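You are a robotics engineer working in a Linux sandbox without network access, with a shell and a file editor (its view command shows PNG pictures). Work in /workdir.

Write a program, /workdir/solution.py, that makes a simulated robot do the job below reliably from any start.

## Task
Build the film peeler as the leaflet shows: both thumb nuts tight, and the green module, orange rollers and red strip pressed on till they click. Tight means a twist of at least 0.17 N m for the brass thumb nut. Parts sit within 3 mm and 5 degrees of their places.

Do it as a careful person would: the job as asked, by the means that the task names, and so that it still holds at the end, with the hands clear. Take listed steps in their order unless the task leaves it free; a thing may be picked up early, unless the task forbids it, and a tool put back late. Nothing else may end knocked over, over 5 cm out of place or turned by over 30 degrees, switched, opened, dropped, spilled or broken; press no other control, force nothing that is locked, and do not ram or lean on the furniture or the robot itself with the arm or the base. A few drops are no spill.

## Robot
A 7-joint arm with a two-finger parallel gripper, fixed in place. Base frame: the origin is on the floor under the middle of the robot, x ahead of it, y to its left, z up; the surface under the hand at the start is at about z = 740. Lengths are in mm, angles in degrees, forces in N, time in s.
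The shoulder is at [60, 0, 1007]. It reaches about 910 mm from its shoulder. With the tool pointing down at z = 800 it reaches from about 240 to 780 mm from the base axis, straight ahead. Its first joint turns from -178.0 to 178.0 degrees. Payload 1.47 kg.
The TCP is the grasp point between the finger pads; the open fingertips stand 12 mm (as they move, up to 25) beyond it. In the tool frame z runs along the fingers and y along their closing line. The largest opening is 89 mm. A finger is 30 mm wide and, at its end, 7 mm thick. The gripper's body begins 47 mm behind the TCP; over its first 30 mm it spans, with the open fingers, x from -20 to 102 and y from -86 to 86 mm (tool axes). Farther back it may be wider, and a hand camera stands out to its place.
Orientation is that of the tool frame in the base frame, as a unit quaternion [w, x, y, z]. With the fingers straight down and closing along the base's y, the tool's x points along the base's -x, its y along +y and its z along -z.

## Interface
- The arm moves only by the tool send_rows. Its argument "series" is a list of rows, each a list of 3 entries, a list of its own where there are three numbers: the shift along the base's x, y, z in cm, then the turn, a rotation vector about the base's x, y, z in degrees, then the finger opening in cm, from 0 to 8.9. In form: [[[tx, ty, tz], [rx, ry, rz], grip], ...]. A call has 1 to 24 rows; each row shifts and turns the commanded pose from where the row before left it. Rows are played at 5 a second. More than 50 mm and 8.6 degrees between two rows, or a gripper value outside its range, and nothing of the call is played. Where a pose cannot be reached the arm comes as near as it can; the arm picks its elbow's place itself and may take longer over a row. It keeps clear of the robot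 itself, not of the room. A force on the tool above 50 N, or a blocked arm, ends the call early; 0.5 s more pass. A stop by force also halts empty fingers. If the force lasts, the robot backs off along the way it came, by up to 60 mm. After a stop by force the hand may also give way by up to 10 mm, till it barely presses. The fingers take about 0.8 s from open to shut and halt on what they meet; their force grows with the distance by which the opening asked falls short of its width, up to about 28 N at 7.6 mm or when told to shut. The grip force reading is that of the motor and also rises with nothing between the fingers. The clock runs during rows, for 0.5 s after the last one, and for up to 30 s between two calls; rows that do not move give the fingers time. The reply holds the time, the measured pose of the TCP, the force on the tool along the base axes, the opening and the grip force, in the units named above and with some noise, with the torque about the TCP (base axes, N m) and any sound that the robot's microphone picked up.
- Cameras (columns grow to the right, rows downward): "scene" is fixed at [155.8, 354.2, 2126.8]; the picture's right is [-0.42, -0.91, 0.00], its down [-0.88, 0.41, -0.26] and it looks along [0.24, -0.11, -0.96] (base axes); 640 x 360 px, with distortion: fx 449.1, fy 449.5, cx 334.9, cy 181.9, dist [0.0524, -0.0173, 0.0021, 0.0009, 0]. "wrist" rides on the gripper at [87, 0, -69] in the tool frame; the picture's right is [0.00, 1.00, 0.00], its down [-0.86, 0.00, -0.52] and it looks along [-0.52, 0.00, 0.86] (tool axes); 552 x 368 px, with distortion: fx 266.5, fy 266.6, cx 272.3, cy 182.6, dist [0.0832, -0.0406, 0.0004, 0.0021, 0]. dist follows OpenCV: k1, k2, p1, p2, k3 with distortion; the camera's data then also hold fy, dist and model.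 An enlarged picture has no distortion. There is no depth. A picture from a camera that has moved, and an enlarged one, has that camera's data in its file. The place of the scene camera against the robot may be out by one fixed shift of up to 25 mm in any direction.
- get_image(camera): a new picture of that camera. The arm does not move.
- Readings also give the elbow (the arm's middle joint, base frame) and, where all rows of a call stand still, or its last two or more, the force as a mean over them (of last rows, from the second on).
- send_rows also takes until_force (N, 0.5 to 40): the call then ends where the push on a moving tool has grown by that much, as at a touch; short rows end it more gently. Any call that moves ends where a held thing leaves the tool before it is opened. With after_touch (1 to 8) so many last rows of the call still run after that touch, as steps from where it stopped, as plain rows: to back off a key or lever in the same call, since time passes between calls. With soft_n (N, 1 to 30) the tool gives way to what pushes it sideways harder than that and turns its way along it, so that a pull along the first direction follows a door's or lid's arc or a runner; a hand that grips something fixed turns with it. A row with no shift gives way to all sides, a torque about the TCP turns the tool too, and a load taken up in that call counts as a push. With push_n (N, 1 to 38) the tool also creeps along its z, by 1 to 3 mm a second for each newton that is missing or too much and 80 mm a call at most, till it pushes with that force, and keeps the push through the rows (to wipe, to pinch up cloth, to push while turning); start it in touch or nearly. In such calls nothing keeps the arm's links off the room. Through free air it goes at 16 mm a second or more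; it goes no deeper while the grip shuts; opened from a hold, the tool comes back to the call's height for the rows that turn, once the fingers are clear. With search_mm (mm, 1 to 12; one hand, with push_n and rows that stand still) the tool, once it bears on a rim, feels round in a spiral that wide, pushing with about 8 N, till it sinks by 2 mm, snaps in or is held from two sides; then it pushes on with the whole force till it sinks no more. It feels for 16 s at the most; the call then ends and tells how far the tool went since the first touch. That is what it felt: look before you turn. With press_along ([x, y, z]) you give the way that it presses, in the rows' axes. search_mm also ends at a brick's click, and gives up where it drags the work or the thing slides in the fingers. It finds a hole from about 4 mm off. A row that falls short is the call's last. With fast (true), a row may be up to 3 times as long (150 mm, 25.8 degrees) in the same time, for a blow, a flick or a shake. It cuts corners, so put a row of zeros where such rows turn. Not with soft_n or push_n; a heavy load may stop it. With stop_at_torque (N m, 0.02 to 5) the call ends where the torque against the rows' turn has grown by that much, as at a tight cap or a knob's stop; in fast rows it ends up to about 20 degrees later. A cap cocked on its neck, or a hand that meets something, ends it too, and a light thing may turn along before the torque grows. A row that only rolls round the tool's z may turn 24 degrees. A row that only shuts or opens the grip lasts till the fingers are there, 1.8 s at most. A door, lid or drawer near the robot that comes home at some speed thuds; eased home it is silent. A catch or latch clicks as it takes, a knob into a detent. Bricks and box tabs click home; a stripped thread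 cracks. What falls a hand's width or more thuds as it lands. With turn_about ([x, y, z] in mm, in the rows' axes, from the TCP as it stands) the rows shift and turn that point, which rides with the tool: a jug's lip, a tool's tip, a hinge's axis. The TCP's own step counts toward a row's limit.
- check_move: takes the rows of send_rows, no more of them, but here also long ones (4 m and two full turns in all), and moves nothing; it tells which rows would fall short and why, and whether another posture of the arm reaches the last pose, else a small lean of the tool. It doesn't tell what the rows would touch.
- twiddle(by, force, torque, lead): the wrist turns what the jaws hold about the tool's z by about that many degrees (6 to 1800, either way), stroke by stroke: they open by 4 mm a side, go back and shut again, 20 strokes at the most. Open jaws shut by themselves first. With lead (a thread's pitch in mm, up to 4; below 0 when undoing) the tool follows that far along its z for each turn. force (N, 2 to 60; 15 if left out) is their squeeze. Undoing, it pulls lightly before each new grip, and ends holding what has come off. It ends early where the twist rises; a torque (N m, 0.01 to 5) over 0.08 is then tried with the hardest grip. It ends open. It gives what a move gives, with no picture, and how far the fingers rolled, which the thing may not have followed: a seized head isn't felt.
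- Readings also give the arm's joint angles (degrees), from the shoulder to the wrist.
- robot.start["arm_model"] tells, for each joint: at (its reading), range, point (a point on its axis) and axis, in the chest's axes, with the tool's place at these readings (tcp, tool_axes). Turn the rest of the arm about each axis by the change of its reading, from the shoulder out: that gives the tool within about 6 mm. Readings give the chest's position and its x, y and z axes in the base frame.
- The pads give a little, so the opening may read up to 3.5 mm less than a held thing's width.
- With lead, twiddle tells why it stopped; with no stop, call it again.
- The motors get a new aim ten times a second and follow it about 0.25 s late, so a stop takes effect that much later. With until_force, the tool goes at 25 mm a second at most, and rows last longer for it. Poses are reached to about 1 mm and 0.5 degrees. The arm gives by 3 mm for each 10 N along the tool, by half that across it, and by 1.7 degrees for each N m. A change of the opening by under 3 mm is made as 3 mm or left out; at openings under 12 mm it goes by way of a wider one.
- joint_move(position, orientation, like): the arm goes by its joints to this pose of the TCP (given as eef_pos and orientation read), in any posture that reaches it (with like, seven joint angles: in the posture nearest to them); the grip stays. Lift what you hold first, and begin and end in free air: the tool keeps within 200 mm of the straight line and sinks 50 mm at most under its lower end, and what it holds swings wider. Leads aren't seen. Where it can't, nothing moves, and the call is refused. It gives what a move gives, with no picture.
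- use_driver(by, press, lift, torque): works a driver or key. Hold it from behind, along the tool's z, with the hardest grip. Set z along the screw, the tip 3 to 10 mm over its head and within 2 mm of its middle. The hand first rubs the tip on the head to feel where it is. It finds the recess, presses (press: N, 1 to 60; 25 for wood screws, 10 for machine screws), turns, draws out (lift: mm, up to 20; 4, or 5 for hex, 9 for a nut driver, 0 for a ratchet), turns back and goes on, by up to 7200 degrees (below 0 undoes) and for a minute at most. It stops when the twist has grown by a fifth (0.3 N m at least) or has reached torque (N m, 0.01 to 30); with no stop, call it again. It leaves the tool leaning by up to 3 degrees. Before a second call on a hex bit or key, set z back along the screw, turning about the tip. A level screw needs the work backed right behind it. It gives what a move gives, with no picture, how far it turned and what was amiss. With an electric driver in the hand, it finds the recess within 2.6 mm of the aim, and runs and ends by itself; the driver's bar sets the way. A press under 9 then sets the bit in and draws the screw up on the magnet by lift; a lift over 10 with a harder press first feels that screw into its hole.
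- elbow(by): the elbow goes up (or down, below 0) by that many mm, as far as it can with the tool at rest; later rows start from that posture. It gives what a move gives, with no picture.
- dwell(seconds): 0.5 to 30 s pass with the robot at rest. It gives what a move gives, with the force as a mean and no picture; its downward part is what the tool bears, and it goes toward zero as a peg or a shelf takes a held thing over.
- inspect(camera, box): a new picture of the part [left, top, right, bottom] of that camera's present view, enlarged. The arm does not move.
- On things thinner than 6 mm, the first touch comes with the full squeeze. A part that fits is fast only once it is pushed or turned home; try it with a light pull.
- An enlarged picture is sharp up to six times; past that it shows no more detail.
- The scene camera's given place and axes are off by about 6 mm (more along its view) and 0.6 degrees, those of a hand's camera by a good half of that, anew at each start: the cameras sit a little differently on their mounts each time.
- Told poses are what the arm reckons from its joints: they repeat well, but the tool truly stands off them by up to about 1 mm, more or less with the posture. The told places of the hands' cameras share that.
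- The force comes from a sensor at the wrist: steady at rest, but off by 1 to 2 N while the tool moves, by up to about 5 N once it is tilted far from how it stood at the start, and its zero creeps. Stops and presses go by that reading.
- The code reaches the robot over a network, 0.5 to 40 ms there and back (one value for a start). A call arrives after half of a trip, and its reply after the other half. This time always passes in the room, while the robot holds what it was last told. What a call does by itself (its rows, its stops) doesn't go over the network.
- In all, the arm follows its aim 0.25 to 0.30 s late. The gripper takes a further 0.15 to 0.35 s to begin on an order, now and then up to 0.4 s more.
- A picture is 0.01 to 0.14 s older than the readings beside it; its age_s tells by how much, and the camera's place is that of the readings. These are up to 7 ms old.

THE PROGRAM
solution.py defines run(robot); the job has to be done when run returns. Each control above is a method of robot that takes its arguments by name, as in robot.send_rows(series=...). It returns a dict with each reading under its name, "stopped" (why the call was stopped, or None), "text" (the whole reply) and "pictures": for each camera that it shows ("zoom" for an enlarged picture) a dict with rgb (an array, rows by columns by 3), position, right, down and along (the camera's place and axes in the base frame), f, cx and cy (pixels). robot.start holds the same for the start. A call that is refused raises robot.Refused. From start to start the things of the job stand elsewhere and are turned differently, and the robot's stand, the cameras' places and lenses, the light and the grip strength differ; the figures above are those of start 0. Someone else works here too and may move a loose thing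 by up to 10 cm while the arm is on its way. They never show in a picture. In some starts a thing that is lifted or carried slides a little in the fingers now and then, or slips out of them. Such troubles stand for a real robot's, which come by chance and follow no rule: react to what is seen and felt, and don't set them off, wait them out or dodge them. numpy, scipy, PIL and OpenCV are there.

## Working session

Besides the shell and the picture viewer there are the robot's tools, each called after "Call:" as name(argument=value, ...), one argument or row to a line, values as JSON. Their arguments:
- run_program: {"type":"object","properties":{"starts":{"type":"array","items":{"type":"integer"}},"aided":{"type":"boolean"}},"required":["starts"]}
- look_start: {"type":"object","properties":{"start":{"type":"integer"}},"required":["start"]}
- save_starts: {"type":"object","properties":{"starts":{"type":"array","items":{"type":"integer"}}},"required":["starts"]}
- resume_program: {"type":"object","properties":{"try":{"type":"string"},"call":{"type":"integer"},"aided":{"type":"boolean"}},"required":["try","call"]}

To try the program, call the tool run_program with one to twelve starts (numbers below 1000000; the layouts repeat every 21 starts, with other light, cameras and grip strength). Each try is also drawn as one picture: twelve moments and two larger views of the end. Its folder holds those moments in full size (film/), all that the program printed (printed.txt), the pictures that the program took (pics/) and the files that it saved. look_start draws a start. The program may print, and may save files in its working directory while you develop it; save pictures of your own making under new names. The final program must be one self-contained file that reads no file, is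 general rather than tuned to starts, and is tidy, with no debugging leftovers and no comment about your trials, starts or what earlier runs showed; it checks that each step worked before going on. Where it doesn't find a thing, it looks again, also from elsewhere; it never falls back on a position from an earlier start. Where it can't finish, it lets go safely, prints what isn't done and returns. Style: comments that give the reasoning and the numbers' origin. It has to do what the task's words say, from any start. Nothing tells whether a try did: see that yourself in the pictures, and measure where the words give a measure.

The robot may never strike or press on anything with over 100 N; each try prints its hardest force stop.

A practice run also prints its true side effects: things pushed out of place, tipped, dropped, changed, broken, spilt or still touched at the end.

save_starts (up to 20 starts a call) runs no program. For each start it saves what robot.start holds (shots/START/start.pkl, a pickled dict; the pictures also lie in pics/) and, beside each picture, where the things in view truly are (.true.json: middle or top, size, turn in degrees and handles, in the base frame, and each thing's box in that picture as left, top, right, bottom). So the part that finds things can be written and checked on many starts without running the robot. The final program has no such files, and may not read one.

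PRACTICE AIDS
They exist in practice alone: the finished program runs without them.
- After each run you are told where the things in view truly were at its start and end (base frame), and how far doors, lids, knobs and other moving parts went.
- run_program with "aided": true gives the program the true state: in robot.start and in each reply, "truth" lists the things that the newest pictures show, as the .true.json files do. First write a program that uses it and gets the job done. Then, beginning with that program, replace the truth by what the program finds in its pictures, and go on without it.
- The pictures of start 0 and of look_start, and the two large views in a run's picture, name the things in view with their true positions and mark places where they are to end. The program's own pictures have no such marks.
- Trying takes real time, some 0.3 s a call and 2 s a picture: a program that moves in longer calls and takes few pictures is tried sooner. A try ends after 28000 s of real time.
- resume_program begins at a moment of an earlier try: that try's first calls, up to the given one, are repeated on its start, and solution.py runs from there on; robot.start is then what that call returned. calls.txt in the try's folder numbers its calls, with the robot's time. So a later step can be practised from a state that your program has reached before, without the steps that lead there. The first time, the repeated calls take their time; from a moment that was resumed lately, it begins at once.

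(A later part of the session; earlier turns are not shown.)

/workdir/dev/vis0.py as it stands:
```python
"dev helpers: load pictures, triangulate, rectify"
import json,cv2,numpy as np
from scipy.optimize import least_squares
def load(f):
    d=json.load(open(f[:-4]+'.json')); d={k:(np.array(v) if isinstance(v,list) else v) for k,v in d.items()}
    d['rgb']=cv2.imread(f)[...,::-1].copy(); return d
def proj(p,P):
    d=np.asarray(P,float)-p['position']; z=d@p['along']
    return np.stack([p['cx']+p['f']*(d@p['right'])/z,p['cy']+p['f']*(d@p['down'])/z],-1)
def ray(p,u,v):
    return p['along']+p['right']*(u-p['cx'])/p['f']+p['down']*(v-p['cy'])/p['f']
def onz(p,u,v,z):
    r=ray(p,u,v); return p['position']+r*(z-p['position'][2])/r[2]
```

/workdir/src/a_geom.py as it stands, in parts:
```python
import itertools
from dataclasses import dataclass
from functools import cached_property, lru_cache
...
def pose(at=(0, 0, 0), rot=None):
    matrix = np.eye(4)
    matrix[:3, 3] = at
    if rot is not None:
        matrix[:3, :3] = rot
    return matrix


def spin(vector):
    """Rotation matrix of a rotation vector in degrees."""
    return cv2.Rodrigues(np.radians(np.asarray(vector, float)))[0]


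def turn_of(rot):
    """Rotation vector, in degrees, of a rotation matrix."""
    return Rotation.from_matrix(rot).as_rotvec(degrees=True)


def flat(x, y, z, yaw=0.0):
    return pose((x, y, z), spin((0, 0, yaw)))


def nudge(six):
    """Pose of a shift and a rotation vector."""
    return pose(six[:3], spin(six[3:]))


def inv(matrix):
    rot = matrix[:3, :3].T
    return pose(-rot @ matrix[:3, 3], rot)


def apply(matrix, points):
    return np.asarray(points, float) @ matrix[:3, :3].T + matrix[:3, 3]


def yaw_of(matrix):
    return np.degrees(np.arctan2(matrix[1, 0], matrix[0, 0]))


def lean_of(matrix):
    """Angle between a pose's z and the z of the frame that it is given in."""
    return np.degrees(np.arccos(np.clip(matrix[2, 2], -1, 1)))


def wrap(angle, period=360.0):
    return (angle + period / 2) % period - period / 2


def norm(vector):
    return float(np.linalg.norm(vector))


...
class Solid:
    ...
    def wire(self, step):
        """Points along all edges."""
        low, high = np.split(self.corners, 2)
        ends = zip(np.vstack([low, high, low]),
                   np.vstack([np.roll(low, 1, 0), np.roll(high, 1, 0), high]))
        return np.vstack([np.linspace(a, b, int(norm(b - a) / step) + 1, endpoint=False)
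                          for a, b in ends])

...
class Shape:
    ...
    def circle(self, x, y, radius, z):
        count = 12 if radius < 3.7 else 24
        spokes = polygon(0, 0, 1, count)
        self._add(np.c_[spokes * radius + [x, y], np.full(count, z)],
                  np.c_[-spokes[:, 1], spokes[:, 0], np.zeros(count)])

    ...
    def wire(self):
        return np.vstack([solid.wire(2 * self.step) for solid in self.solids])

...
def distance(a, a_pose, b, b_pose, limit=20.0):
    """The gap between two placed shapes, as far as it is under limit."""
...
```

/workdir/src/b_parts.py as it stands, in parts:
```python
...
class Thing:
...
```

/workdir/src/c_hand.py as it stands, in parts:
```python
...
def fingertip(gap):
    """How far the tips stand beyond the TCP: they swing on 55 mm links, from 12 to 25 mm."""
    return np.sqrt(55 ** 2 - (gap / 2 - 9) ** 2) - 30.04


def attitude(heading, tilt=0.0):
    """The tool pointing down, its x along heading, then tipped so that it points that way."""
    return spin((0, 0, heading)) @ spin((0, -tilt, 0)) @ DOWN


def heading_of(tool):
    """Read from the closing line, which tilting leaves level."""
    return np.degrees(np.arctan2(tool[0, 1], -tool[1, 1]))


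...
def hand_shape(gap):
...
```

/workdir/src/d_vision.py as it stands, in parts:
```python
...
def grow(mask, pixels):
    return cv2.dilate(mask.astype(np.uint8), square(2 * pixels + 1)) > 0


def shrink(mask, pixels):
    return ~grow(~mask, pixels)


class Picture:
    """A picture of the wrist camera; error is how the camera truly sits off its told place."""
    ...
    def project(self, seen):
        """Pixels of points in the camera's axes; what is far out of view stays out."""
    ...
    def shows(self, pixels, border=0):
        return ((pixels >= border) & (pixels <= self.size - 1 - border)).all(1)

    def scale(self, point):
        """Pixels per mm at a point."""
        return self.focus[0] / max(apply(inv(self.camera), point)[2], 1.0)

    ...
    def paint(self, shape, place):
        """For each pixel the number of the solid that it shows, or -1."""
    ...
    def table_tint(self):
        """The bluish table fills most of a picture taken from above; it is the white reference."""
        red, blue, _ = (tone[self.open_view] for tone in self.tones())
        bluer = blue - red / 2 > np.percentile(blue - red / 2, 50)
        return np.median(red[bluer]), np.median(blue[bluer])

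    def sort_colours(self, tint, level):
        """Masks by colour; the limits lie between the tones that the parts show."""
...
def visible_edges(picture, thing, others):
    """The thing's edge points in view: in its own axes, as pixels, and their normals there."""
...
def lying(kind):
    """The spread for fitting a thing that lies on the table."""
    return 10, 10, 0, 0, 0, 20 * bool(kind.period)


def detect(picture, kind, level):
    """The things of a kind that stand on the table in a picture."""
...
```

```bash
cd /workdir; cat > src/e_arm.py <<'E'


# ---------------------------------------------------------------------------
# The arm.
# ---------------------------------------------------------------------------

SHOULDER = np.array([60.0, 0.0, 1007.0])


class Trouble(Exception):
    """A step did not work."""


def bearing(point):
    """The direction from the arm's first axis to a point."""
    return np.degrees(np.arctan2(point[1] - SHOULDER[1], point[0] - SHOULDER[0]))


def roll_of(tool):
    """About what the last joint has to turn, from the camera facing away from the robot."""
    return wrap(heading_of(tool) - bearing(tool[:3, 3]))


def in_reach(tool):
    """By the arm's model the wrist lies 247 mm behind the TCP and 76 mm aside, and comes 649 mm
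    from the shoulder; the last joint turns 175 degrees. A little of both is kept in hand."""
    ray = tool[:3, 3] - SHOULDER
    span = np.hypot(ray @ tool[:3, 2] - 247, norm(np.cross(ray, tool[:3, 2])) - 76)
    return span < 639 and abs(roll_of(tool)) < 165


def backed(tool, by):
    return tool @ pose((0, 0, -by))


def raised(place, by):
    return pose((0, 0, by)) @ place


def between(start, goal, shares):
    """Poses on the straight line; the tool turns the way that the last joint allows."""
    swing = roll_of(goal) - roll_of(start) + bearing(goal[:3, 3]) - bearing(start[:3, 3])
    rest = turn_of(spin((0, 0, -swing)) @ goal[:3, :3] @ start[:3, :3].T)
    return [pose(start[:3, 3] + share * (goal - start)[:3, 3],
                 spin((0, 0, share * swing)) @ spin(share * rest) @ start[:3, :3])
            for share in shares]


def steps_for(start, goal, shift, turn):
    """How many steps of at most shift and turn lead from start to goal."""
    first, second = between(start, goal, (0, 0.01))
    angle = 100 * norm(turn_of(second[:3, :3] @ first[:3, :3].T))
    return max(1, int(np.ceil(max(norm((goal - start)[:3, 3]) / shift, angle / turn))))


class Arm:
    """Moves the tool, in the frame in which the wrist camera's places are told."""

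    def __init__(self, robot):
        self.robot, self.reply = robot, robot.start
        self.camera_error = np.eye(4)
        told = self._picture(robot.start, "wrist").tool
        self.offset = np.array(robot.start["eef_pos"]) - told[:3, 3]
        self.opening = WIDEST
        self._lost_track()

    @property
    def tool(self):
        w, x, y, z = self.reply["orientation"]
        return pose(self.reply["eef_pos"] - self.offset,
                    Rotation.from_quat([x, y, z, w]).as_matrix())

    @property
    def gap(self):
        return self.reply["finger_gap"]

    def _lost_track(self):
        self.aim, self.readings = self.tool, 1

    def _keep_track(self):
        """Rows count from the commanded pose, which is not told. Readings scatter round it by
        half a millimetre, so it is reckoned from the rows and from the mean of the readings."""
        self.readings = min(self.readings + 1, 8)
        self.aim = between(self.aim, self.tool, [1 / self.readings])[0]

    def call(self, control, **arguments):
        """Uses a control that finds its own end."""
        self.reply = getattr(self.robot, control)(**arguments)
        self._lost_track()
        return self.reply

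    def play(self, poses, **options):
        """Sends poses as rows; returns why they were stopped, or None."""
        for first in range(0, len(poses), 24):
            rows = []
            for place in poses[first:first + 24]:
                rows.append([((place - self.aim)[:3, 3] / 10).tolist(),
                             turn_of(place[:3, :3] @ self.aim[:3, :3].T).tolist(),
                             self.opening / 10])
                self.aim = place
            self.reply = self.robot.send_rows(series=rows, **options)
            if self.reply["stopped"] or "push_n" in options:
                self._lost_track()
                return self.reply["stopped"]
        if norm(self.reply["force"]) < 4:
            self._keep_track()
        return None

    def move(self, goal, speed=45.0):
        """Through free air, easing in and out; speed is the longest row."""
        count = steps_for(self.aim, goal, speed / 1.6, 8.2 / 1.6)
        shares = (1 - np.cos(np.pi * np.arange(1, count + 1) / count)) / 2
        stopped = self.play(between(self.aim, goal, shares))
        if stopped:
            raise Trouble(f"the arm was stopped: {stopped}")

    def feel(self, goal, force, speed):
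        """Goes towards goal until the tool touches something; returns whether it did."""
        count = steps_for(self.aim, goal, speed, 4)
        shares = np.arange(1, count + 1) / count
        return bool(self.play(between(self.aim, goal, shares), until_force=force))

    def push(self, force, **options):
        self.play([self.aim] * 6, push_n=force, **options)

    def grip(self, opening):
        self.opening = float(np.clip(opening, 0, WIDEST))
        self.play([self.aim] * 2)

    def unwind(self, goal):
        """To a pose in free air by the joints, with the elbow up and the wrist straight, which
        leaves the last joint the most room to both sides."""
        x, y, z, w = Rotation.from_matrix(goal[:3, :3]).as_quat()
        like = [bearing(goal[:3, 3]), 10, 0, 100, 0, 70, -roll_of(goal)]
        self.call("joint_move", position=(goal[:3, 3] + self.offset).tolist(),
                  orientation=[w, x, y, z], like=[float(angle) for angle in like])

    def _picture(self, reply, name):
        return Picture(reply["pictures"][name], self.camera_error, self.gap)

    def picture(self):
        return self._picture(self.robot.get_image(camera="wrist"), "wrist")

    def enlarged(self, picture, thing, margin):
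        """An enlarged picture of a thing, from where picture was taken."""
        corners = picture.pixels(apply(thing.pose, thing.kind.shape.corners))
        low, high = np.clip([corners.min(0), corners.max(0)], 0, picture.size)
        wanted = (high - low + 2 * margin * picture.scale(thing.pose[:3, 3])) / picture.size
        size = picture.size * np.clip(wanted.max(), 1 / 6, 1)       # sharp up to six times
        corner = np.clip((low + high - size) / 2, 0, picture.size - size)
        box = [int(value) for value in (*corner, *(corner + size))]
        return self._picture(self.robot.inspect(camera="wrist", box=box), "zoom")
E
cat > src/f_room.py <<'E'


# ---------------------------------------------------------------------------
# What is known of the table: the peeler, the loose parts and the free space.
# ---------------------------------------------------------------------------

class Room:
    def __init__(self, base, tint):
        self.base, self.tint = base, tint
        self.level = base.pose[2, 3] - PLATE
        self.fitted, self.loose = [], []        # the poses of fitted parts are on the base
        self.views = []                         # pictures, with their pixels of bare table

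    @property
    def peeler(self):
        return [self.base] + [Thing(part.kind, self.base.pose @ part.pose) for part in self.fitted]

    def on_the_bench(self, thing):
        """The parts lie round the base; things farther off belong to other work."""
        x, y, _ = apply(inv(self.base.pose), thing.pose[:3, 3])
        return abs(x) < 560 and thing.pose[0, 3] > 265 and y < 450

    def update(self, picture):
        """Strikes off the parts that have gone and enters those that the picture shows."""
        picture.sort_colours(self.tint, self.level)
        self.loose = [thing for thing in self.loose if not self.has_gone(picture, thing)]
        for kind in LEAFLET_ORDER:
            for thing in filter(self.on_the_bench, detect(picture, kind, self.level)):
                rivals = [other for other in self.loose if gap_between(thing, other) < -1
                          or norm((thing.pose - other.pose)[:3, 3]) < 8]
                # Of two readings of one place the newer holds, unless it is clearly the worse.
                if all(thing.score > other.score - 0.1 for other in rivals):
                    self.loose = [other for other in self.loose if other not in rivals] + [thing]

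    @staticmethod
    def has_gone(picture, thing):
        shape = thing.kind.shape
        area = (picture.paint(shape, thing.pose) >= 0) & picture.open_view
        return (picture.shows(picture.pixels(apply(thing.pose, shape.corners))).mean() > 0.45
                and area.sum() > 30 and picture.colours["table"][area].mean() > 0.75)

    def carve(self, picture):
        """A sight line that ends on the table or on a known part runs through free space."""
        bare = picture.colours["table"].copy()
        for thing in self.peeler + self.loose:
            bare |= grow(picture.paint(thing.kind.shape, thing.pose) >= 0, 6) & picture.open_view
        bare = cv2.medianBlur(bare.astype(np.uint8), 5) > 0
        self.views.append((picture, shrink(bare, 3)))

    def is_free(self, points):
        """Whether points keep off all that is no part: leaflet, wall and other people's work.

        Nothing there overhangs, so a high point is free if the place under it is; and the floor
        beyond the front edge is no obstacle, so the table's front strip stands in for it.
        """
        points = np.c_[np.maximum(points[:, 0], 360), points[:, 1],
                       np.clip(points[:, 2], self.level, self.level + 90)]
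        for picture, bare in self.views:
            pixels = picture.pixels(points)
            seen = picture.shows(pixels) & (points[:, 2] < picture.eye[2] - 30)
            seen[seen] = bare[tuple(pixels[seen].round().astype(int).T[::-1])]
            points = points[~seen]
            if not len(points):
                return True
        return False

    def clearance(self, shape, place, but=None):
        """How near a shape comes to the known things; 0 where it leaves the free space."""
        if not self.is_free(apply(place, shape.wire[::3])):
            return 0.0
        corners = apply(place, shape.corners)
        low, high = corners.min(0) - 20, corners.max(0) + 20
        gaps = [20.0]
        for thing in self.peeler + self.loose:
            other = apply(thing.pose, thing.kind.shape.corners)
            if thing is not but and (other.min(0) < high).all() and (other.max(0) > low).all():
                gaps.append(distance(shape, place, thing.kind.shape, thing.pose))
        return min(gaps)


def gap_between(one, other):
    return distance(one.kind.shape, one.pose, other.kind.shape, other.pose)


# ---------------------------------------------------------------------------
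# Choosing a grip.
# ---------------------------------------------------------------------------

STAND_OFF = 100.0       # from this far back along the tool the part shows whole, above the fingers
TILTS = (0, 20, 30, 40, 48, 55, 62)


@dataclass
class Grip:
    thing: Thing
    hold: Hold
    turn: float         # of the hold about the part's upright
    tilt: float

    @property
    def opening(self):
        return round(self.hold.width + 2 * self.hold.slack)

    @cached_property
    def tool(self):
        """An upright tool has the middle of its tips at the hold, a tilted one the pads' low
        corner, set off so that the part lies in the corner's middle."""
        hold, tilt = self.hold, self.tilt
        place = self.thing.pose @ flat(0, 0, 0, self.turn) @ flat(*hold.at, hold.tips, hold.heading)
        off = 5 * np.tan(np.radians(tilt - 45)) * bool(tilt)
        tips = (-PAD * np.sign(tilt), 0, fingertip(hold.width))
        return place @ pose((off, 0, 0), attitude(0, tilt)) @ inv(pose(tips))

    @property
    def in_hand(self):
        """The part in the tool's axes; a symmetrical one is counted as turned with the hold."""
        turn = self.turn if self.hold is self.thing.kind.hold else 0
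        return Thing(self.thing.kind, inv(self.tool) @ self.thing.pose @ flat(0, 0, 0, turn))

    def clearance(self, room):
        hand, thing = hand_shape(self.opening), self.thing
        if (not in_reach(self.tool) or not in_reach(backed(self.tool, STAND_OFF))
                or apply(self.tool, hand.corners)[:, 2].min() < room.level + 1
                or distance(hand, self.tool, thing.kind.shape, thing.pose) < 1):
            return 0.0
        least = 20.0
        for back in (0, 20, 50, STAND_OFF):
            least = min(least, room.clearance(hand, backed(self.tool, back), but=thing))
            if least <= 0:
                break
        return least


def best_grip(room, thing, holds, tilts, heading=None):
    """The grip with the least tilt and turn (from heading, if given) that has room to spare."""
    def effort(grip):
        turn = roll_of(grip.tool) if heading is None else wrap(heading_of(grip.tool) - heading)
        return abs(turn) / 60 + grip.tilt / 10 + norm(grip.hold.at) / 20

    grips = [Grip(thing, hold, turn, tilt) for hold in holds for tilt in tilts
             for turn in np.arange(0, 360, hold.period or 15)]
    best, least = None, np.inf
    for grip in sorted(filter(lambda grip: in_reach(grip.tool), grips), key=effort):
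        if effort(grip) >= least:
            break
        clearance = grip.clearance(room)
        cost = effort(grip) + max(0, 8 - clearance)
        if clearance > 2 and cost < least:
            best, least = grip, cost
    return best


def plan_grip(room, thing, heading=None):
    """The grip for fitting the part, or else one to fetch it to a better place."""
    kind = thing.kind
    return (best_grip(room, thing, [kind.hold], [0], heading)
            or best_grip(room, thing, kind.spares, TILTS, heading))


def resting_place(room, grip):
    """Where to set a fetched part down so that it can be taken anew: the tool's pose there."""
    held, start = grip.in_hand, grip.tool
    spots = [(x, y) for x in range(380, 741, 30) for y in room.base.pose[1, 3] + range(-390, 391, 30)]
    spots = [spot for spot in spots if 350 + 4 * grip.tilt < norm(spot - SHOULDER[:2]) < 690]
    for spot in sorted(spots, key=lambda spot: norm(spot - start[:2, 3])):
        for roll in (0, 35, -35, 70, -70):
            turn = bearing(spot) + roll - heading_of(start)
            there = Thing(held.kind, flat(*spot, room.level, yaw_of(grip.thing.pose) + turn))
            if room.clearance(held.kind.shape, there.pose, but=grip.thing) < 12:
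                continue
            if (replace(grip, thing=there).clearance(room) > 6
                    and best_grip(room, there, [held.kind.hold], [0])):
                return there
    return None
E
sed -i 's/^from dataclasses import dataclass$/from dataclasses import dataclass, replace/' src/a_geom.py
cat > src/g_job.py <<'E'


# ---------------------------------------------------------------------------
# The job.
# ---------------------------------------------------------------------------

TABLE = 740.0           # its height as the task gives it, good enough to find the base


def viewpoint(target, heading, tilt, distance_off):
    """The tool's pose in which the camera looks at target from that far."""
    rot = attitude(heading, tilt)
    return pose(target - rot @ apply(MOUNT, (0, 0, distance_off)), rot)


def overhead(x, y, z, tilt):
    """The tool's pose with the camera at that place; at a tilt of 31 it looks straight down."""
    rot = attitude(bearing((x, y)), tilt)
    return pose(np.array([x, y, z]) - rot @ MOUNT[:3, 3], rot)


class Job:
    def __init__(self, robot):
        self.arm = Arm(robot)
        self.room = None
        self.held = None        # the part in the fingers, in the tool's axes

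    # ----- Looking ---------------------------------------------------------

    def find_base(self):
        self.arm.unwind(overhead(560, 0, TABLE + 450, 22))
        for x, y in ((560, 0), (560, 220), (560, -220), (650, 100), (480, -100)):
            self.arm.move(overhead(x, y, TABLE + 450, 22))
            picture = self.arm.picture()
            tint = picture.table_tint()
            picture.sort_colours(tint, TABLE)
            found = [base for base in detect(picture, BASE, TABLE) if base.score > 0.7]
            if found:
                return max(found, key=lambda base: base.score), tint
        raise Trouble("the base is nowhere to be seen")

    def calibrate(self, base):
        """The camera sits some millimetres and up to a degree off its told place. The base is
        measured from six sides; only the right correction makes all six agree."""
        sights, corners = [], BASE.shape.corners[::8]
        for heading, tilt, far in ((0, 30, 300), (-70, 0, 240), (-50, 35, 210),
                                   (0, 0, 200), (50, 35, 210), (70, 0, 240)):
            self.arm.move(viewpoint(apply(base.pose, (0, 0, 15)), heading, tilt, far))
            picture = self.arm.picture()
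            picture = self.arm.enlarged(picture, base, 15)
            seen = fit([picture], base, (10, 10, 8, 2, 2, 4), 14)
            seen = fit([picture], seen, (10, 10, 8, 2, 2, 4), 1.5)
            if seen.score > 0.6:
                sights.append((picture, picture.pixels(apply(seen.pose, corners))))
        if len(sights) < 4:
            raise Trouble("the base could not be measured")

        def misses(values):
            place = base.pose @ nudge(values[6:])
            return np.concatenate([
                (picture.project(apply(inv(picture.told @ nudge(values[:6])) @ place, corners))
                 - pixels).ravel() / picture.scale(place[:3, 3]) for picture, pixels in sights])

        values = least_squares(misses, np.zeros(12), loss="soft_l1", f_scale=0.3).x
        self.arm.camera_error = nudge(values[:6])
        return Thing(BASE, base.pose @ nudge(values[6:]))

    def survey(self, shift=0.0):
        """Looks over the table round the base, from above all that stands on it."""
        room, pictures = self.room, []
        self.arm.opening = WIDEST
        self.rise(room.level + 290)
        for x, y, tilt in ((720, 110, 34), (680, 330, 36), (500, 300, 18), (500, 0, 18),
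                           (500, -300, 18), (680, -330, 36), (720, -110, 34)):
            self.arm.move(overhead(x - abs(shift), room.base.pose[1, 3] + y + shift,
                                   room.level + 410, tilt))
            pictures.append(self.arm.picture())
            room.update(pictures[-1])
        for picture in pictures:
            room.carve(picture)

    def choose(self, kind):
        """The next part of a kind: a sure one before a doubtful one, then the nearest."""
        for shift in (None, 50, -50):
            if shift:
                self.survey(shift)
            found = [thing for thing in self.room.loose if thing.kind is kind]
            found.sort(key=lambda thing: norm((thing.pose - self.room.base.pose)[:2, 3])
                       + 3000 * max(0, 0.8 - thing.score))
            for thing in found:
                grip = plan_grip(self.room, thing)
                if grip:
                    return grip
        raise Trouble(f"no {kind.name} that can be gripped is to be seen")

    def measure(self, picture, thing):
        """A loose part's exact place, or None if a close look shows that it is no such part."""
        zoom = self.arm.enlarged(picture, thing, 8)
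        others = [other for other in self.room.peeler + self.room.loose if other is not thing]
        turns = (0, 180) if thing.kind.period == 360 else (0,)
        seen = max((fit([zoom], Thing(thing.kind, thing.pose @ flat(0, 0, 0, turn)),
                        lying(thing.kind), 3, others) for turn in turns),
                   key=lambda seen: seen.score)
        self.room.loose.remove(thing)
        if seen.score < 0.45:
            return None
        self.room.loose.append(seen)
        return seen

    # ----- Moving ----------------------------------------------------------

    def bodies(self, tool):
        """The hand and what it holds, with the tool at that pose."""
        gap = self.arm.gap if self.held else self.arm.opening
        hand = [(hand_shape(round(gap)), tool)]
        return hand + ([(self.held.kind.shape, tool @ self.held.pose)] if self.held else [])

    def lowest(self, tool):
        return min(apply(place, shape.corners)[:, 2].min() for shape, place in self.bodies(tool))

    def above(self, tool, z):
        """The pose raised as far as needed to have nothing of hand and part under z."""
        return raised(tool, max(0.0, z - self.lowest(tool)))

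    def rise(self, z):
        """Straight up, and nearer to the robot where the arm would not reach."""
        goal = self.above(self.arm.aim, z)
        if goal[2, 3] > self.arm.aim[2, 3] + 0.5:
            for _ in range(20):
                goal = goal if in_reach(goal) else flat(-10, 0, 0) @ goal
            self.arm.move(goal, 30)

    def way_is_clear(self, way):
        for start, goal in zip(way, way[1:]):
            count = steps_for(start, goal, 25, 12)
            for tool in between(start, goal, np.arange(1, count + 1) / count):
                if not in_reach(tool) and tool is not goal:
                    return False
                if any(self.room.clearance(*body) < 8 for body in self.bodies(tool)):
                    return False
        return True

    def travel(self, goal):
        """Up, across and down to goal: as low as is clear, directly or by way of the base."""
        room, start = self.room, self.arm.aim
        for height in (50, 90, 130):
            first, last = (self.above(tool, room.level + height) for tool in (start, goal))
            over = (*room.base.pose[:2, 3], max(first[2, 3], last[2, 3]))
            ways = [[first, last], [first] + [self.above(pose(over, tool[:3, :3]), room.level + 90)
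                                              for tool in (first, last)] + [last]]
            way = next(filter(self.way_is_clear, ways), None)
            if way:
                break
        for tool in (way or ways[-1]) + [goal]:
            if not np.allclose(tool, self.arm.aim, atol=0.01):
                self.arm.move(tool, 30 if self.held else 45)

    # ----- Picking up ------------------------------------------------------

    def approach(self, kind):
        """Brings the hand before a part and returns its grip, checked from close by, since the
        part may have been moved in the meantime."""
        grip = self.choose(kind)
        for _ in range(8):
            self.arm.opening = grip.opening
            self.travel(backed(grip.tool, STAND_OFF))
            picture = self.arm.picture()
            self.room.update(picture)
            near = [thing for thing in self.room.loose if thing.kind is kind
                    and norm((thing.pose - grip.thing.pose)[:2, 3]) < 20]
            thing = self.measure(picture, near[0]) if near else None
            self.room.carve(picture)
            again = thing and plan_grip(self.room, thing, heading_of(grip.tool))
            if again and norm(turn_of(again.tool[:3, :3] @ grip.tool[:3, :3].T)) < 21:
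                return again
            grip = again or self.choose(kind)
        raise Trouble(f"no {kind.name} could be measured")

    def take(self, grip):
        arm = self.arm
        arm.opening = grip.opening
        arm.move(backed(grip.tool, 40))
        if arm.feel(grip.tool, 3, 4):
            raise Trouble(f"the fingers met something on the way to the {grip.thing.kind.name}")
        arm.grip(0)
        if not -4.5 < arm.gap - grip.hold.width < 1.5:      # the pads give by up to 3.5 mm
            raise Trouble(f"the fingers shut to {arm.gap} mm on the {grip.thing.kind.name}")
        self.room.loose.remove(grip.thing)
        self.held = replace(grip.in_hand, pose=inv(arm.tool) @ grip.tool @ grip.in_hand.pose)

    def let_go(self, opening, back):
        self.arm.grip(opening)
        self.held = None
        self.arm.move(backed(self.arm.aim, back), 15)

    def set_down(self, grip, there):
        goal = there.pose @ inv(grip.in_hand.pose)
        self.travel(raised(goal, 6))
        self.arm.feel(raised(goal, -1.5), 2, 1)
        self.let_go(grip.opening + 4, 45)
        self.room.loose.append(there)

    def pick(self, kind):
        """Takes a part as it is held for fitting; one that lies badly is first fetched nearer."""
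        for _ in range(3):
            grip = self.approach(kind)
            if grip.hold is kind.hold:
                return self.take(grip)
            there = resting_place(self.room, grip)
            if there is None:
                raise Trouble(f"there is no room to set the {kind.name} down")
            self.take(grip)
            self.set_down(grip, there)
        raise Trouble(f"the {kind.name} could not be brought into reach")

    # ----- Fitting ---------------------------------------------------------

    def sight(self):
        """Measures the base and the held part from one place, so that the camera's errors
        cancel; the part may have slid in the fingers."""
        room, picture = self.room, self.arm.picture()
        part = Thing(self.held.kind, picture.tool @ self.held.pose)
        zoom = self.arm.enlarged(picture, part, 7)
        part = fit([zoom], part, (3, 3, 2, 3, 3, 2 * bool(part.kind.period)), 5, room.peeler)
        base = fit([picture], room.base, (2, 2, 1, 0.05, 0.05, 1), 2.5, room.peeler[1:] + [part])
        if part.score < 0.4 or base.score < 0.4:
            raise Trouble(f"the {part.kind.name} is not to be made out over its place")
        room.base = base
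        self.held = Thing(part.kind, inv(zoom.tool) @ part.pose)

    def insert(self, seat):
        arm, room, kind = self.arm, self.room, self.held.kind

        def tool_at(z):
            return room.base.pose @ flat(*seat[:2], z, turn) @ inv(self.held.pose)

        def height():
            return (inv(room.base.pose) @ arm.tool @ self.held.pose)[2, 3] - seat[2]

        now = yaw_of(inv(room.base.pose) @ arm.tool @ self.held.pose)
        turn = 180 * (kind.period == 180 and abs(now) > 90)
        self.travel(tool_at(kind.mouth + 7))
        self.sight()
        arm.move(tool_at(kind.mouth + 2))
        touched = arm.feel(tool_at(max(seat[2] - 1.5, kind.mouth - 5)), 3, 1)
        if not touched:
            touched = arm.feel(tool_at(seat[2] - 1.5), 4, 2)
        print("   lowered", touched, round(height(), 2), arm.reply["force"])
        if kind is NUT:
            if height() > kind.mouth - seat[2] - 1:
                arm.push(5, search_mm=2)
                print("   searched", round(height(), 2))
            for _ in range(6):
                reply = arm.call("twiddle", by=1800, force=15, torque=0.22, lead=1.0)
                print("   twiddled", round(height(), 2))
                if height() < 1:
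                    break
        elif kind.clicks:
            arm.push(30, search_mm=2)
            print("   pushed", round(height(), 2), arm.reply["force"])
        elif height() > 2:
            arm.push(8, search_mm=2)
            print("   searched", round(height(), 2), arm.reply["force"])
        self.let_go(kind.hold.width + 2 * kind.hold.slack, 45)
        picture = arm.picture()
        place = room.base.pose @ flat(*seat, turn)
        seen = fit([arm.enlarged(picture, Thing(kind, place), 8)], Thing(kind, place),
                   (1, 1, 5, 2, 2, 2 * bool(kind.period)), 4, room.peeler)
        print("   seen", (inv(place) @ seen.pose)[:3, 3].round(2), round(seen.score, 2))
        room.fitted.append(Thing(kind, flat(*seat)))

    def build(self):
        base, tint = self.find_base()
        self.room = Room(self.calibrate(base), tint)
        self.survey()
        for kind in LEAFLET_ORDER:
            for seat in kind.seats:
                self.pick(kind)
                self.insert(seat)
        self.rise(self.room.level + 200)


def run(robot):
    try:
        Job(robot).build()
    except Trouble as trouble:
        print("not done:", trouble)
E
cat > dev/z_debug.py <<'E'


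# ----- development logging -----
import time as _time, pickle as _pickle, traceback as _tb, builtins as _bi
np.set_printoptions(precision=2, suppress=True, linewidth=200)
_log = open('log.txt', 'w', buffering=1); _n = [0]; _job = [None]
def _say(*a): _bi.print(*a, file=_log)
def print(*a): _say('P', *a); _bi.print(*a)
def _six(T): return np.r_[T[:3, 3], turn_of(T[:3, :3])]
class _Robot:
    def __init__(s, r): s.r = r; s.start = r.start; s.Refused = r.Refused
    def __getattr__(s, name):
        def f(**k):
            r = getattr(s.r, name)(**k); _n[0] += 1
            if name in ('get_image', 'inspect'): _say(' #%d %s' % (_n[0], name)); return r
            known = ('time_s', 'eef_pos', 'orientation', 'force:', 'ft_torque', 'finger_gap', 'grip_force', 'joint', 'elbow', 'chest')
            extra = [l for l in r['text'].split('\n') if not l.startswith(known)]
            o = {a: b for a, b in k.items() if a not in ('series', 'position', 'orientation', 'like')}
            _say(' #%d %s%s t%.0f' % (_n[0], name[:4], len(k['series']) if 'series' in k else '', r.get('time_s', 0)), o or '', r.get('eef_pos'), 'F', r.get('force'), 'g', r.get('finger_gap'), 'j', [round(a) for a in r.get('joint angles', [])], ('STOP ' + r['stopped']) if r['stopped'] else '', extra or '')
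            return r
        return f
_fit = fit
def fit(pictures, thing, spread, reach, others=()):
    out = _fit(pictures, thing, spread, reach, others); p = pictures[0]
    if not p.colours and _job[0] is not None:
        piv = flat(*thing.pose[:3, 3], yaw_of(thing.pose))
        _say('  fit', thing.kind.name, _six(inv(piv) @ out.pose @ inv(thing.pose) @ piv), 'score %.2f' % out.score)
        im = cv2.resize((255 * (p.rgb[..., ::-1] / 255.) ** .75).astype(np.uint8), None, fx=1, fy=1)
        for u in visible_edges(p, out, others)[1]: cv2.circle(im, tuple((u * 16).astype(int)), 14, (255, 0, 255), -1, cv2.LINE_AA, 4)
        cv2.imwrite('fit_%04d_%s.jpg' % (_n[0], thing.kind.name.split()[-1]), im)
        _pickle.dump(dict(told=p.told, error=p.error, gap=_job[0].arm.gap, kind=thing.kind.name, start=thing.pose, out=out.pose, spread=spread, reach=reach, others=[(o.kind.name, o.pose) for o in others]), open('fit_%04d_%s.pkl' % (_n[0], thing.kind.name.split()[-1]), 'wb'))
    return out
def _wrap(cls, name, before=None, after=None):
    if not hasattr(cls, name): return
    g = getattr(cls, name)
    def f(s, *a, **k):
        if before: _say(name.upper(), before(s, *a, **k))
        t = _time.process_time(); r = g(s, *a, **k)
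        if after: _say(name, '->', after(s, r))
        return r
    setattr(cls, name, f)
_th = lambda t: t and '%s(%.0f,%.0f,%.0f y%.0f l%.0f s%.2f)' % (t.kind.name.split()[-1], *t.pose[:3, 3], yaw_of(t.pose), lean_of(t.pose), t.score)
_gr = lambda g: g and '%s w%g at%s tilt%g roll%.0f' % (_th(g.thing), g.hold.width, g.hold.at, g.tilt, roll_of(g.tool))
_wrap(Job, 'calibrate', after=lambda s, r: (_six(s.arm.camera_error), _six(r.pose), lean_of(r.pose).round(2)))
_wrap(Job, 'survey', after=lambda s, r: [_th(t) for t in sorted(s.room.loose, key=lambda t: t.kind.name)])
_wrap(Job, 'choose', after=lambda s, r: _gr(r))
_wrap(Job, 'take', before=lambda s, g: _gr(g))
_wrap(Job, 'set_down', before=lambda s, *a: [_th(t) for t in a if isinstance(t, Thing)])
_wrap(Job, 'insert', before=lambda s, seat: (s.held.kind.name, np.array(seat)))
_init = Job.__init__
def _i(s, r): _job[0] = s; _init(s, r)
Job.__init__ = _i
_run = run
def run(robot):
    t = _time.time()
    try: _run(_Robot(robot))
    except Exception: _say(_tb.format_exc()); raise
    finally: _say('real', round(_time.time() - t), 'cpu', round(_time.process_time()))
E
cat > dev/mk.sh <<'E'
cd /workdir; cat src/*.py > solution.py; [ "$1" = dev ] && cat dev/z_debug.py >> solution.py; python3 -m py_compile solution.py && echo built
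E
sh dev/mk.sh dev
```

```text
built
```

Call:
run_program(
  starts=[0],
)

```text
start 0: the program ran to its end; ended at 1043 s after 447 calls; force stops 0; side effects: peel drive3 is still touched; picture: runs/011_start0/film.png
truly, at the start (base frame, mm): servo frame middle [422.0, 535.0, 752.0], turned -129.0 degrees; clamp bar middle [629.0, 497.0, 744.0], turned -74.0 degrees; blue servo middle [720.0, 229.0, 757.0], turned -69.0 degrees; black pinch roller middle [707.0, 61.0, 750.0], turned 150.0 degrees; blue servo middle [712.0, -44.0, 757.0], turned 73.0 degrees; black pinch roller middle [539.0, 45.0, 750.0], turned -130.0 degrees; blue servo middle [346.0, 89.0, 757.0], turned 51.0 degrees; black pinch roller middle [380.0, 213.0, 750.0], turned 133.0 degrees; blue servo middle [668.0, -2.0, 757.0], turned -103.0 degrees; black pinch roller middle [703.0, 110.0, 750.0], turned -103.0 degrees; brass thumb nut middle [685.0, 345.0, 747.0], turned 33.0 degrees; brass thumb nut middle [726.0, 461.0, 747.0], turned 7.0 degrees; orange drive roller middle [697.0, -146.0, 750.0], turned -162.0 degrees; orange drive roller middle [620.0, 55.0, 750.0], turned -133.0 degrees; orange drive roller middle [495.0, -87.0, 750.0], turned 37.0 degrees; orange drive roller middle [307.0, -81.0, 750.0], turned -50.0 degrees
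truly, at the end (base frame, mm): servo frame middle [520.0, 220.0, 768.0], turned -90.0 degrees; clamp bar middle [509.0, 220.0, 784.0], turned -90.0 degrees; black pinch roller middle [552.0, 165.0, 795.0], turned -156.0 degrees; blue servo middle [520.0, 165.0, 773.0], turned -90.0 degrees; black pinch roller middle [552.0, 239.0, 795.0], turned -94.0 degrees; black pinch roller middle [552.0, 275.0, 795.0], turned 100.0 degrees; blue servo middle [520.0, 201.0, 773.0], turned -90.0 degrees; black pinch roller middle [552.0, 202.0, 795.0], turned -52.0 degrees; brass thumb nut middle [510.0, 310.0, 795.0], turned -177.0 degrees; brass thumb nut middle [509.0, 130.0, 795.0], turned 163.0 degrees; orange drive roller middle [697.0, -146.0, 750.0], turned -162.0 degrees; orange drive roller middle [528.0, 276.0, 795.0], turned -139.0 degrees; orange drive roller middle [529.0, 239.0, 796.0], turned 45.0 degrees; orange drive roller middle [307.0, -81.0, 751.0], turned -50.0 degrees; red keeper strip middle [636.0, 227.0, 745.0], turned -88.0 degrees; green driver module middle [589.0, 220.0, 766.0], turned -91.0 degrees
   lowered True 7.6 [0.2, 0.0, -0.3]
   pushed -0.41 [-0.1, -0.6, 0.4]
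   seen [ 0.22 -0.35  1.19] 0.73
   lowered True 1.23 [-0.1, -0.4, 0.8]
   seen [-0.44  0.26  1.28] 0.9
   lowered True 1.01 [0.0, 0.3, 0.6]
   seen [0.22 1.73 2.77] 0.79
   lowered True 1.46 [0.0, -0.1, 0.6]
   seen [0.22 1.33 2.79] 0.86
   lowered True 1.82 [-0.2, -0.2, 0.9]
   seen [0.08 2.03 3.08] 0.83
   lowered True 1.42 [-0.1, -0.1, 0.6]
   seen [0.   1.51 2.33] 0.85
   lowered True 7.91 [-0.4, 0.8, 1.4]
   searched 6.91 [-3.1, 5.1, 6.3]
   seen [-1.14  0.11 -0.72] 0.85
   lowered True 11.73 [0.0, 0.2, 0.3]
   twiddled 9.23
   twiddled 8.23
   twiddled 6.23
   twiddled 6.12
   twiddled 6.02
   twiddled 6.02
   seen [ 0.21 -0.26  2.16] 0.62
   lowered True 11.58 [-0.5, -0.1, 0.5]
   twiddled 9.19
   twiddled 6.29
   twiddled 5.28
   twiddled 5.09
   twiddled 5.09
   twiddled 4.99
   seen [-0.5  -0.04  3.  ] 0.67
   lowered True 24.08 [-0.7, 0.3, -0.2]
   searched -2.02 [-0.6, 0.3, 0.5]
   seen [ 0.29 -0.6  -0.57] 0.81
   lowered True 23.35 [-0.9, -0.3, -0.2]
   searched -1.95 [-0.3, 0.4, 0.2]
   seen [-0.21 -0.44 -0.62] 0.91
   lowered True 23.96 [-0.7, 0.0, -0.1]
   searched -1.94 [-0.5, 0.0, 0.8]
   seen [ 0.22 -0.66 -0.73] 0.89
   lowered True 25.61 [-0.6, 0.5, 0.0]
   searched -1.59 [-0.2, 0.4, 0.8]
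   seen [ 0.32 -1.   -0.09] 0.83
   lowered True 4.74 [-0.6, 0.4, 0.2]
   pushed 0.5 [-0.7, 0.8, 1.2]
   seen [0.22 0.79 2.95] 0.85
   lowered True 1.77 [0.0, 0.5, 0.5]
   pushed 1.6 [-1.3, 2.0, 7.4]
   seen [-0.04  1.32  3.14] 0.84
not done: the fingers met something on the way to the orange roller
```

View /workdir/runs/011_start0/film.png

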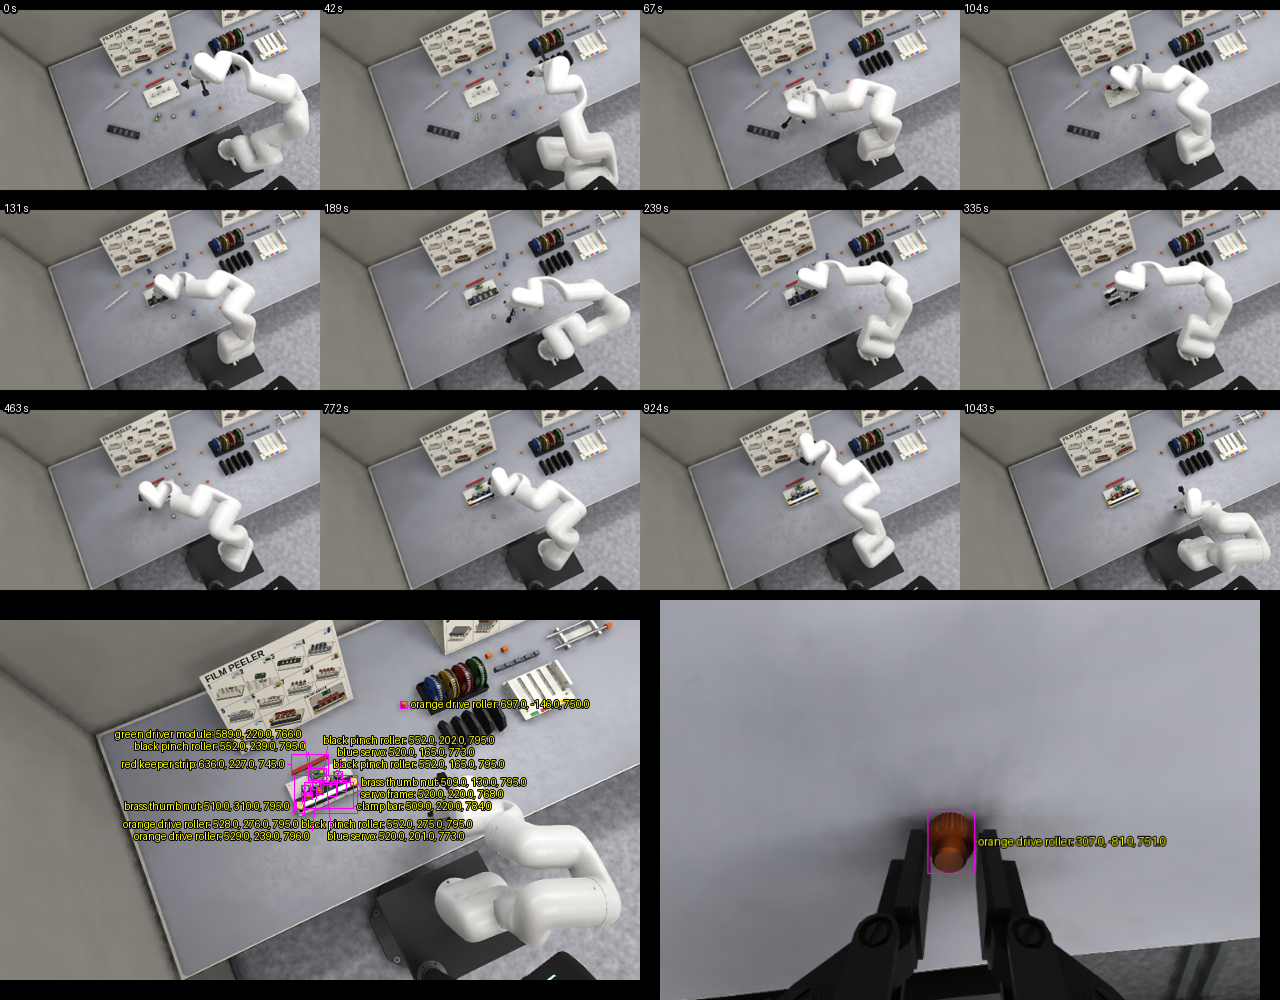

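```bash
cd /workdir; L=runs/011_start0/log.txt; tail -1 $L; grep -v '^ #' $L | cut -c1-330 | head -42; grep -n 'STOP\|\[.[a-zA-Z]' $L | grep '#' | sed 's/ j \[[^]]*\]//' | cut -c1-420 | sed -n '1,4p;8,16p'
```

```text
real 1573 cpu 36
  fit base [-0.35 -2.35 -3.73  0.16  0.35 -0.03] score 0.94
  fit base [ 0.  0. -0.  0.  0.  0.] score 0.94
  fit base [ 1.07 -1.88 -3.63  0.2  -0.29 -0.16] score 0.93
  fit base [-0. -0. -0.  0. -0. -0.] score 0.93
  fit base [ 1.69 -1.49 -3.82  0.49  0.06  0.04] score 0.96
  fit base [-0.  0. -0.  0. -0. -0.] score 0.96
  fit base [ 0.05 -3.95 -3.79  0.21  0.09 -0.11] score 0.96
  fit base [-0.   -0.   -0.01 -0.    0.   -0.  ] score 0.96
  fit base [-0.42 -4.38 -3.67 -0.22  0.4   0.03] score 0.95
  fit base [ 0. -0. -0.  0.  0. -0.] score 0.95
  fit base [ 1.1  -5.9  -3.76 -0.08  0.33 -0.18] score 0.93
  fit base [ 0.   -0.   -0.01 -0.   -0.    0.  ] score 0.93
calibrate -> (array([ 0.83,  0.36, -2.49, -0.22,  0.27, -0.3 ]), array([546.75, 220.48, 753.73,  -0.  ,   0.01, -90.17]), np.float64(0.01))
survey -> ['bar(628,497,739 y106 l0 s0.90)', 'frame(422,536,739 y-129 l0 s0.93)', 'module(417,306,739 y130 l0 s0.94)', 'roller(307,-80,739 y38 l0 s0.93)', 'roller(495,-86,739 y170 l0 s0.91)', 'roller(619,55,739 y100 l0 s0.93)', 'roller(696,-145,739 y100 l0 s0.91)', 'roller(381,214,739 y114 l0 s0.92)', 'roller(539,47,739 y10 l0 s
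choose -> module(417,306,739 y130 l0 s0.94) w49.7 at(0.0, 0.0) tilt0 roll-0
  fit green module [-0.24  0.37  0.    0.    0.   -0.34] score 0.88
  fit green module [ 0.21 -0.35  0.    0.    0.   -0.36] score 0.68
TAKE module(416,305,739 y131 l0 s0.88) w49.7 at(0.0, 0.0) tilt0 roll0
SET_DOWN ['module(410,310,739 y-158 l0 s1.00)']
choose -> module(410,310,739 y-158 l0 s1.00) w49.7 at(0.0, 0.0) tilt0 roll-110
  fit green module [ 0.27 -0.41  0.    0.    0.    0.36] score 0.84
  fit green module [-0.29  0.4   0.    0.    0.    0.37] score 0.71
TAKE module(409,311,739 y-159 l0 s0.84) w49.7 at(0.0, 0.0) tilt0 roll-110
INSERT ('green module', array([ 0.  , 43.05,  0.  ]))
  fit green module [ 0.69 -1.07 -1.12 -3.41 -0.24  0.26] score 0.73
  fit base [-0.17  0.28  0.49 -0.03  0.01 -0.01] score 0.90
P    lowered True 7.6 [0.2, 0.0, -0.3]
P    pushed -0.41 [-0.1, -0.6, 0.4]
  fit green module [ 0.22 -0.35  1.19 -0.19 -0.11 -0.3 ] score 0.73
P    seen [ 0.22 -0.35  1.19] 0.73
choose -> frame(422,536,739 y-129 l0 s0.93) w17.5 at(0.0, 0.0) tilt0 roll-95
  fit frame [ 0.05 -0.05  0.    0.    0.   -0.  ] score 0.91
  fit frame [-0.04  0.09  0.    0.    0.    0.  ] score 0.73
TAKE frame(422,535,739 y-129 l0 s0.91) w17.5 at(0.0, 0.0) tilt0 roll-95
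INSERT ('frame', array([  0. , -26.9,   0. ]))
  fit frame [ 0.08  0.53 -0.01  0.73  0.09 -0.14] score 0.93
  fit base [ 0.41 -0.18 -0.34  0.01 -0.   -0.06] score 0.92
P    lowered True 1.23 [-0.1, -0.4, 0.8]
  fit frame [-0.44  0.26  1.28  1.   -0.01  0.1 ] score 0.90
P    seen [-0.44  0.26  1.28] 0.9
choose -> servo(720,230,739 y-71 l0 s0.86) w17.75 at(0.0, 0.0) tilt48 roll-0
  fit servo [ 0.23 -0.32  0.    0.    0.    0.1 ] score 0.83
61: #43 send2 t63  [415.5, 304.6, 764.3] F [0.0, -0.2, -0.2] g 50.0  ['mean force: [-0.07, -0.18, -0.26]']
66: #47 send8 t71 {'until_force': 2} [409.6, 309.5, 764.4] F [0.1, -0.1, 0.4] g 50.0 STOP stopped in row 8: the force on the tool changed by as much as was asked; the commanded pose now lies on the row's line, as far along as the tool got ["stopped in row 8: the force on the tool changed by as much as was asked; the commanded pose now lies on the row's line, as far along as the tool got"]
67: #48 send2 t72  [409.5, 309.5, 764.4] F [-0.1, 0.0, 0.2] g 63.5  ['mean force: [-0.03, -0.02, 0.14]']
81: #58 send2 t90  [408.4, 310.1, 765.4] F [-0.1, -0.2, -0.1] g 50.0  ['mean force: [0.03, -0.22, -0.02]']
112: #78 send2 t117  [421.8, 534.8, 766.8] F [0.0, -0.2, -0.1] g 17.5  ['mean force: [-0.01, -0.2, 0.05]']
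123: #86 send21 t131 {'until_force': 4} [520.4, 220.6, 783.1] F [-0.1, -0.4, 0.8] g 17.5 STOP stopped in row 21: the force on the tool changed by as much as was asked; the commanded pose now lies on the row's line, as far along as the tool got ["stopped in row 21: the force on the tool changed by as much as was asked; the commanded pose now lies on the row's line, as far along as the tool got"]
125: #87 send2 t132  [520.4, 220.6, 783.1] F [0.0, -0.1, 0.0] g 23.5  ['mean force: [0.07, -0.11, 0.09]']
142: #98 send2 t146  [711.8, 226.2, 773.5] F [0.1, -0.2, -0.2] g 18.0  ['mean force: [0.07, -0.25, -0.17]']
147: #102 send8 t155 {'until_force': 2} [679.6, 181.5, 773.5] F [0.0, -0.1, 0.9] g 18.0 STOP stopped in row 8: the force on the tool changed by as much as was asked; the commanded pose now lies on the row's line, as far along as the tool got ["stopped in row 8: the force on the tool changed by as much as was asked; the commanded pose now lies on the row's line, as far along as the tool got"]
148: #103 send2 t156  [679.6, 181.5, 773.5] F [0.0, -0.3, 0.0] g 32.0  ['mean force: [0.05, -0.21, 0.21]']
161: #112 send2 t169  [680.1, 189.7, 777.6] F [0.0, -0.1, 0.1] g 18.0  ['mean force: [0.1, -0.13, 0.05]']
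172: #120 send4 t181 {'until_force': 4} [520.2, 275.1, 793.8] F [0.0, 0.3, 0.6] g 18.0 STOP stopped in row 4: the force on the tool changed by as much as was asked; the commanded pose now lies on the row's line, as far along as the tool got ["stopped in row 4: the force on the tool changed by as much as was asked; the commanded pose now lies on the row's line, as far along as the tool got"]
174: #121 send2 t182  [520.2, 275.1, 793.8] F [-0.1, 0.0, 0.2] g 24.8  ['mean force: [0.0, 0.06, 0.27]']
```

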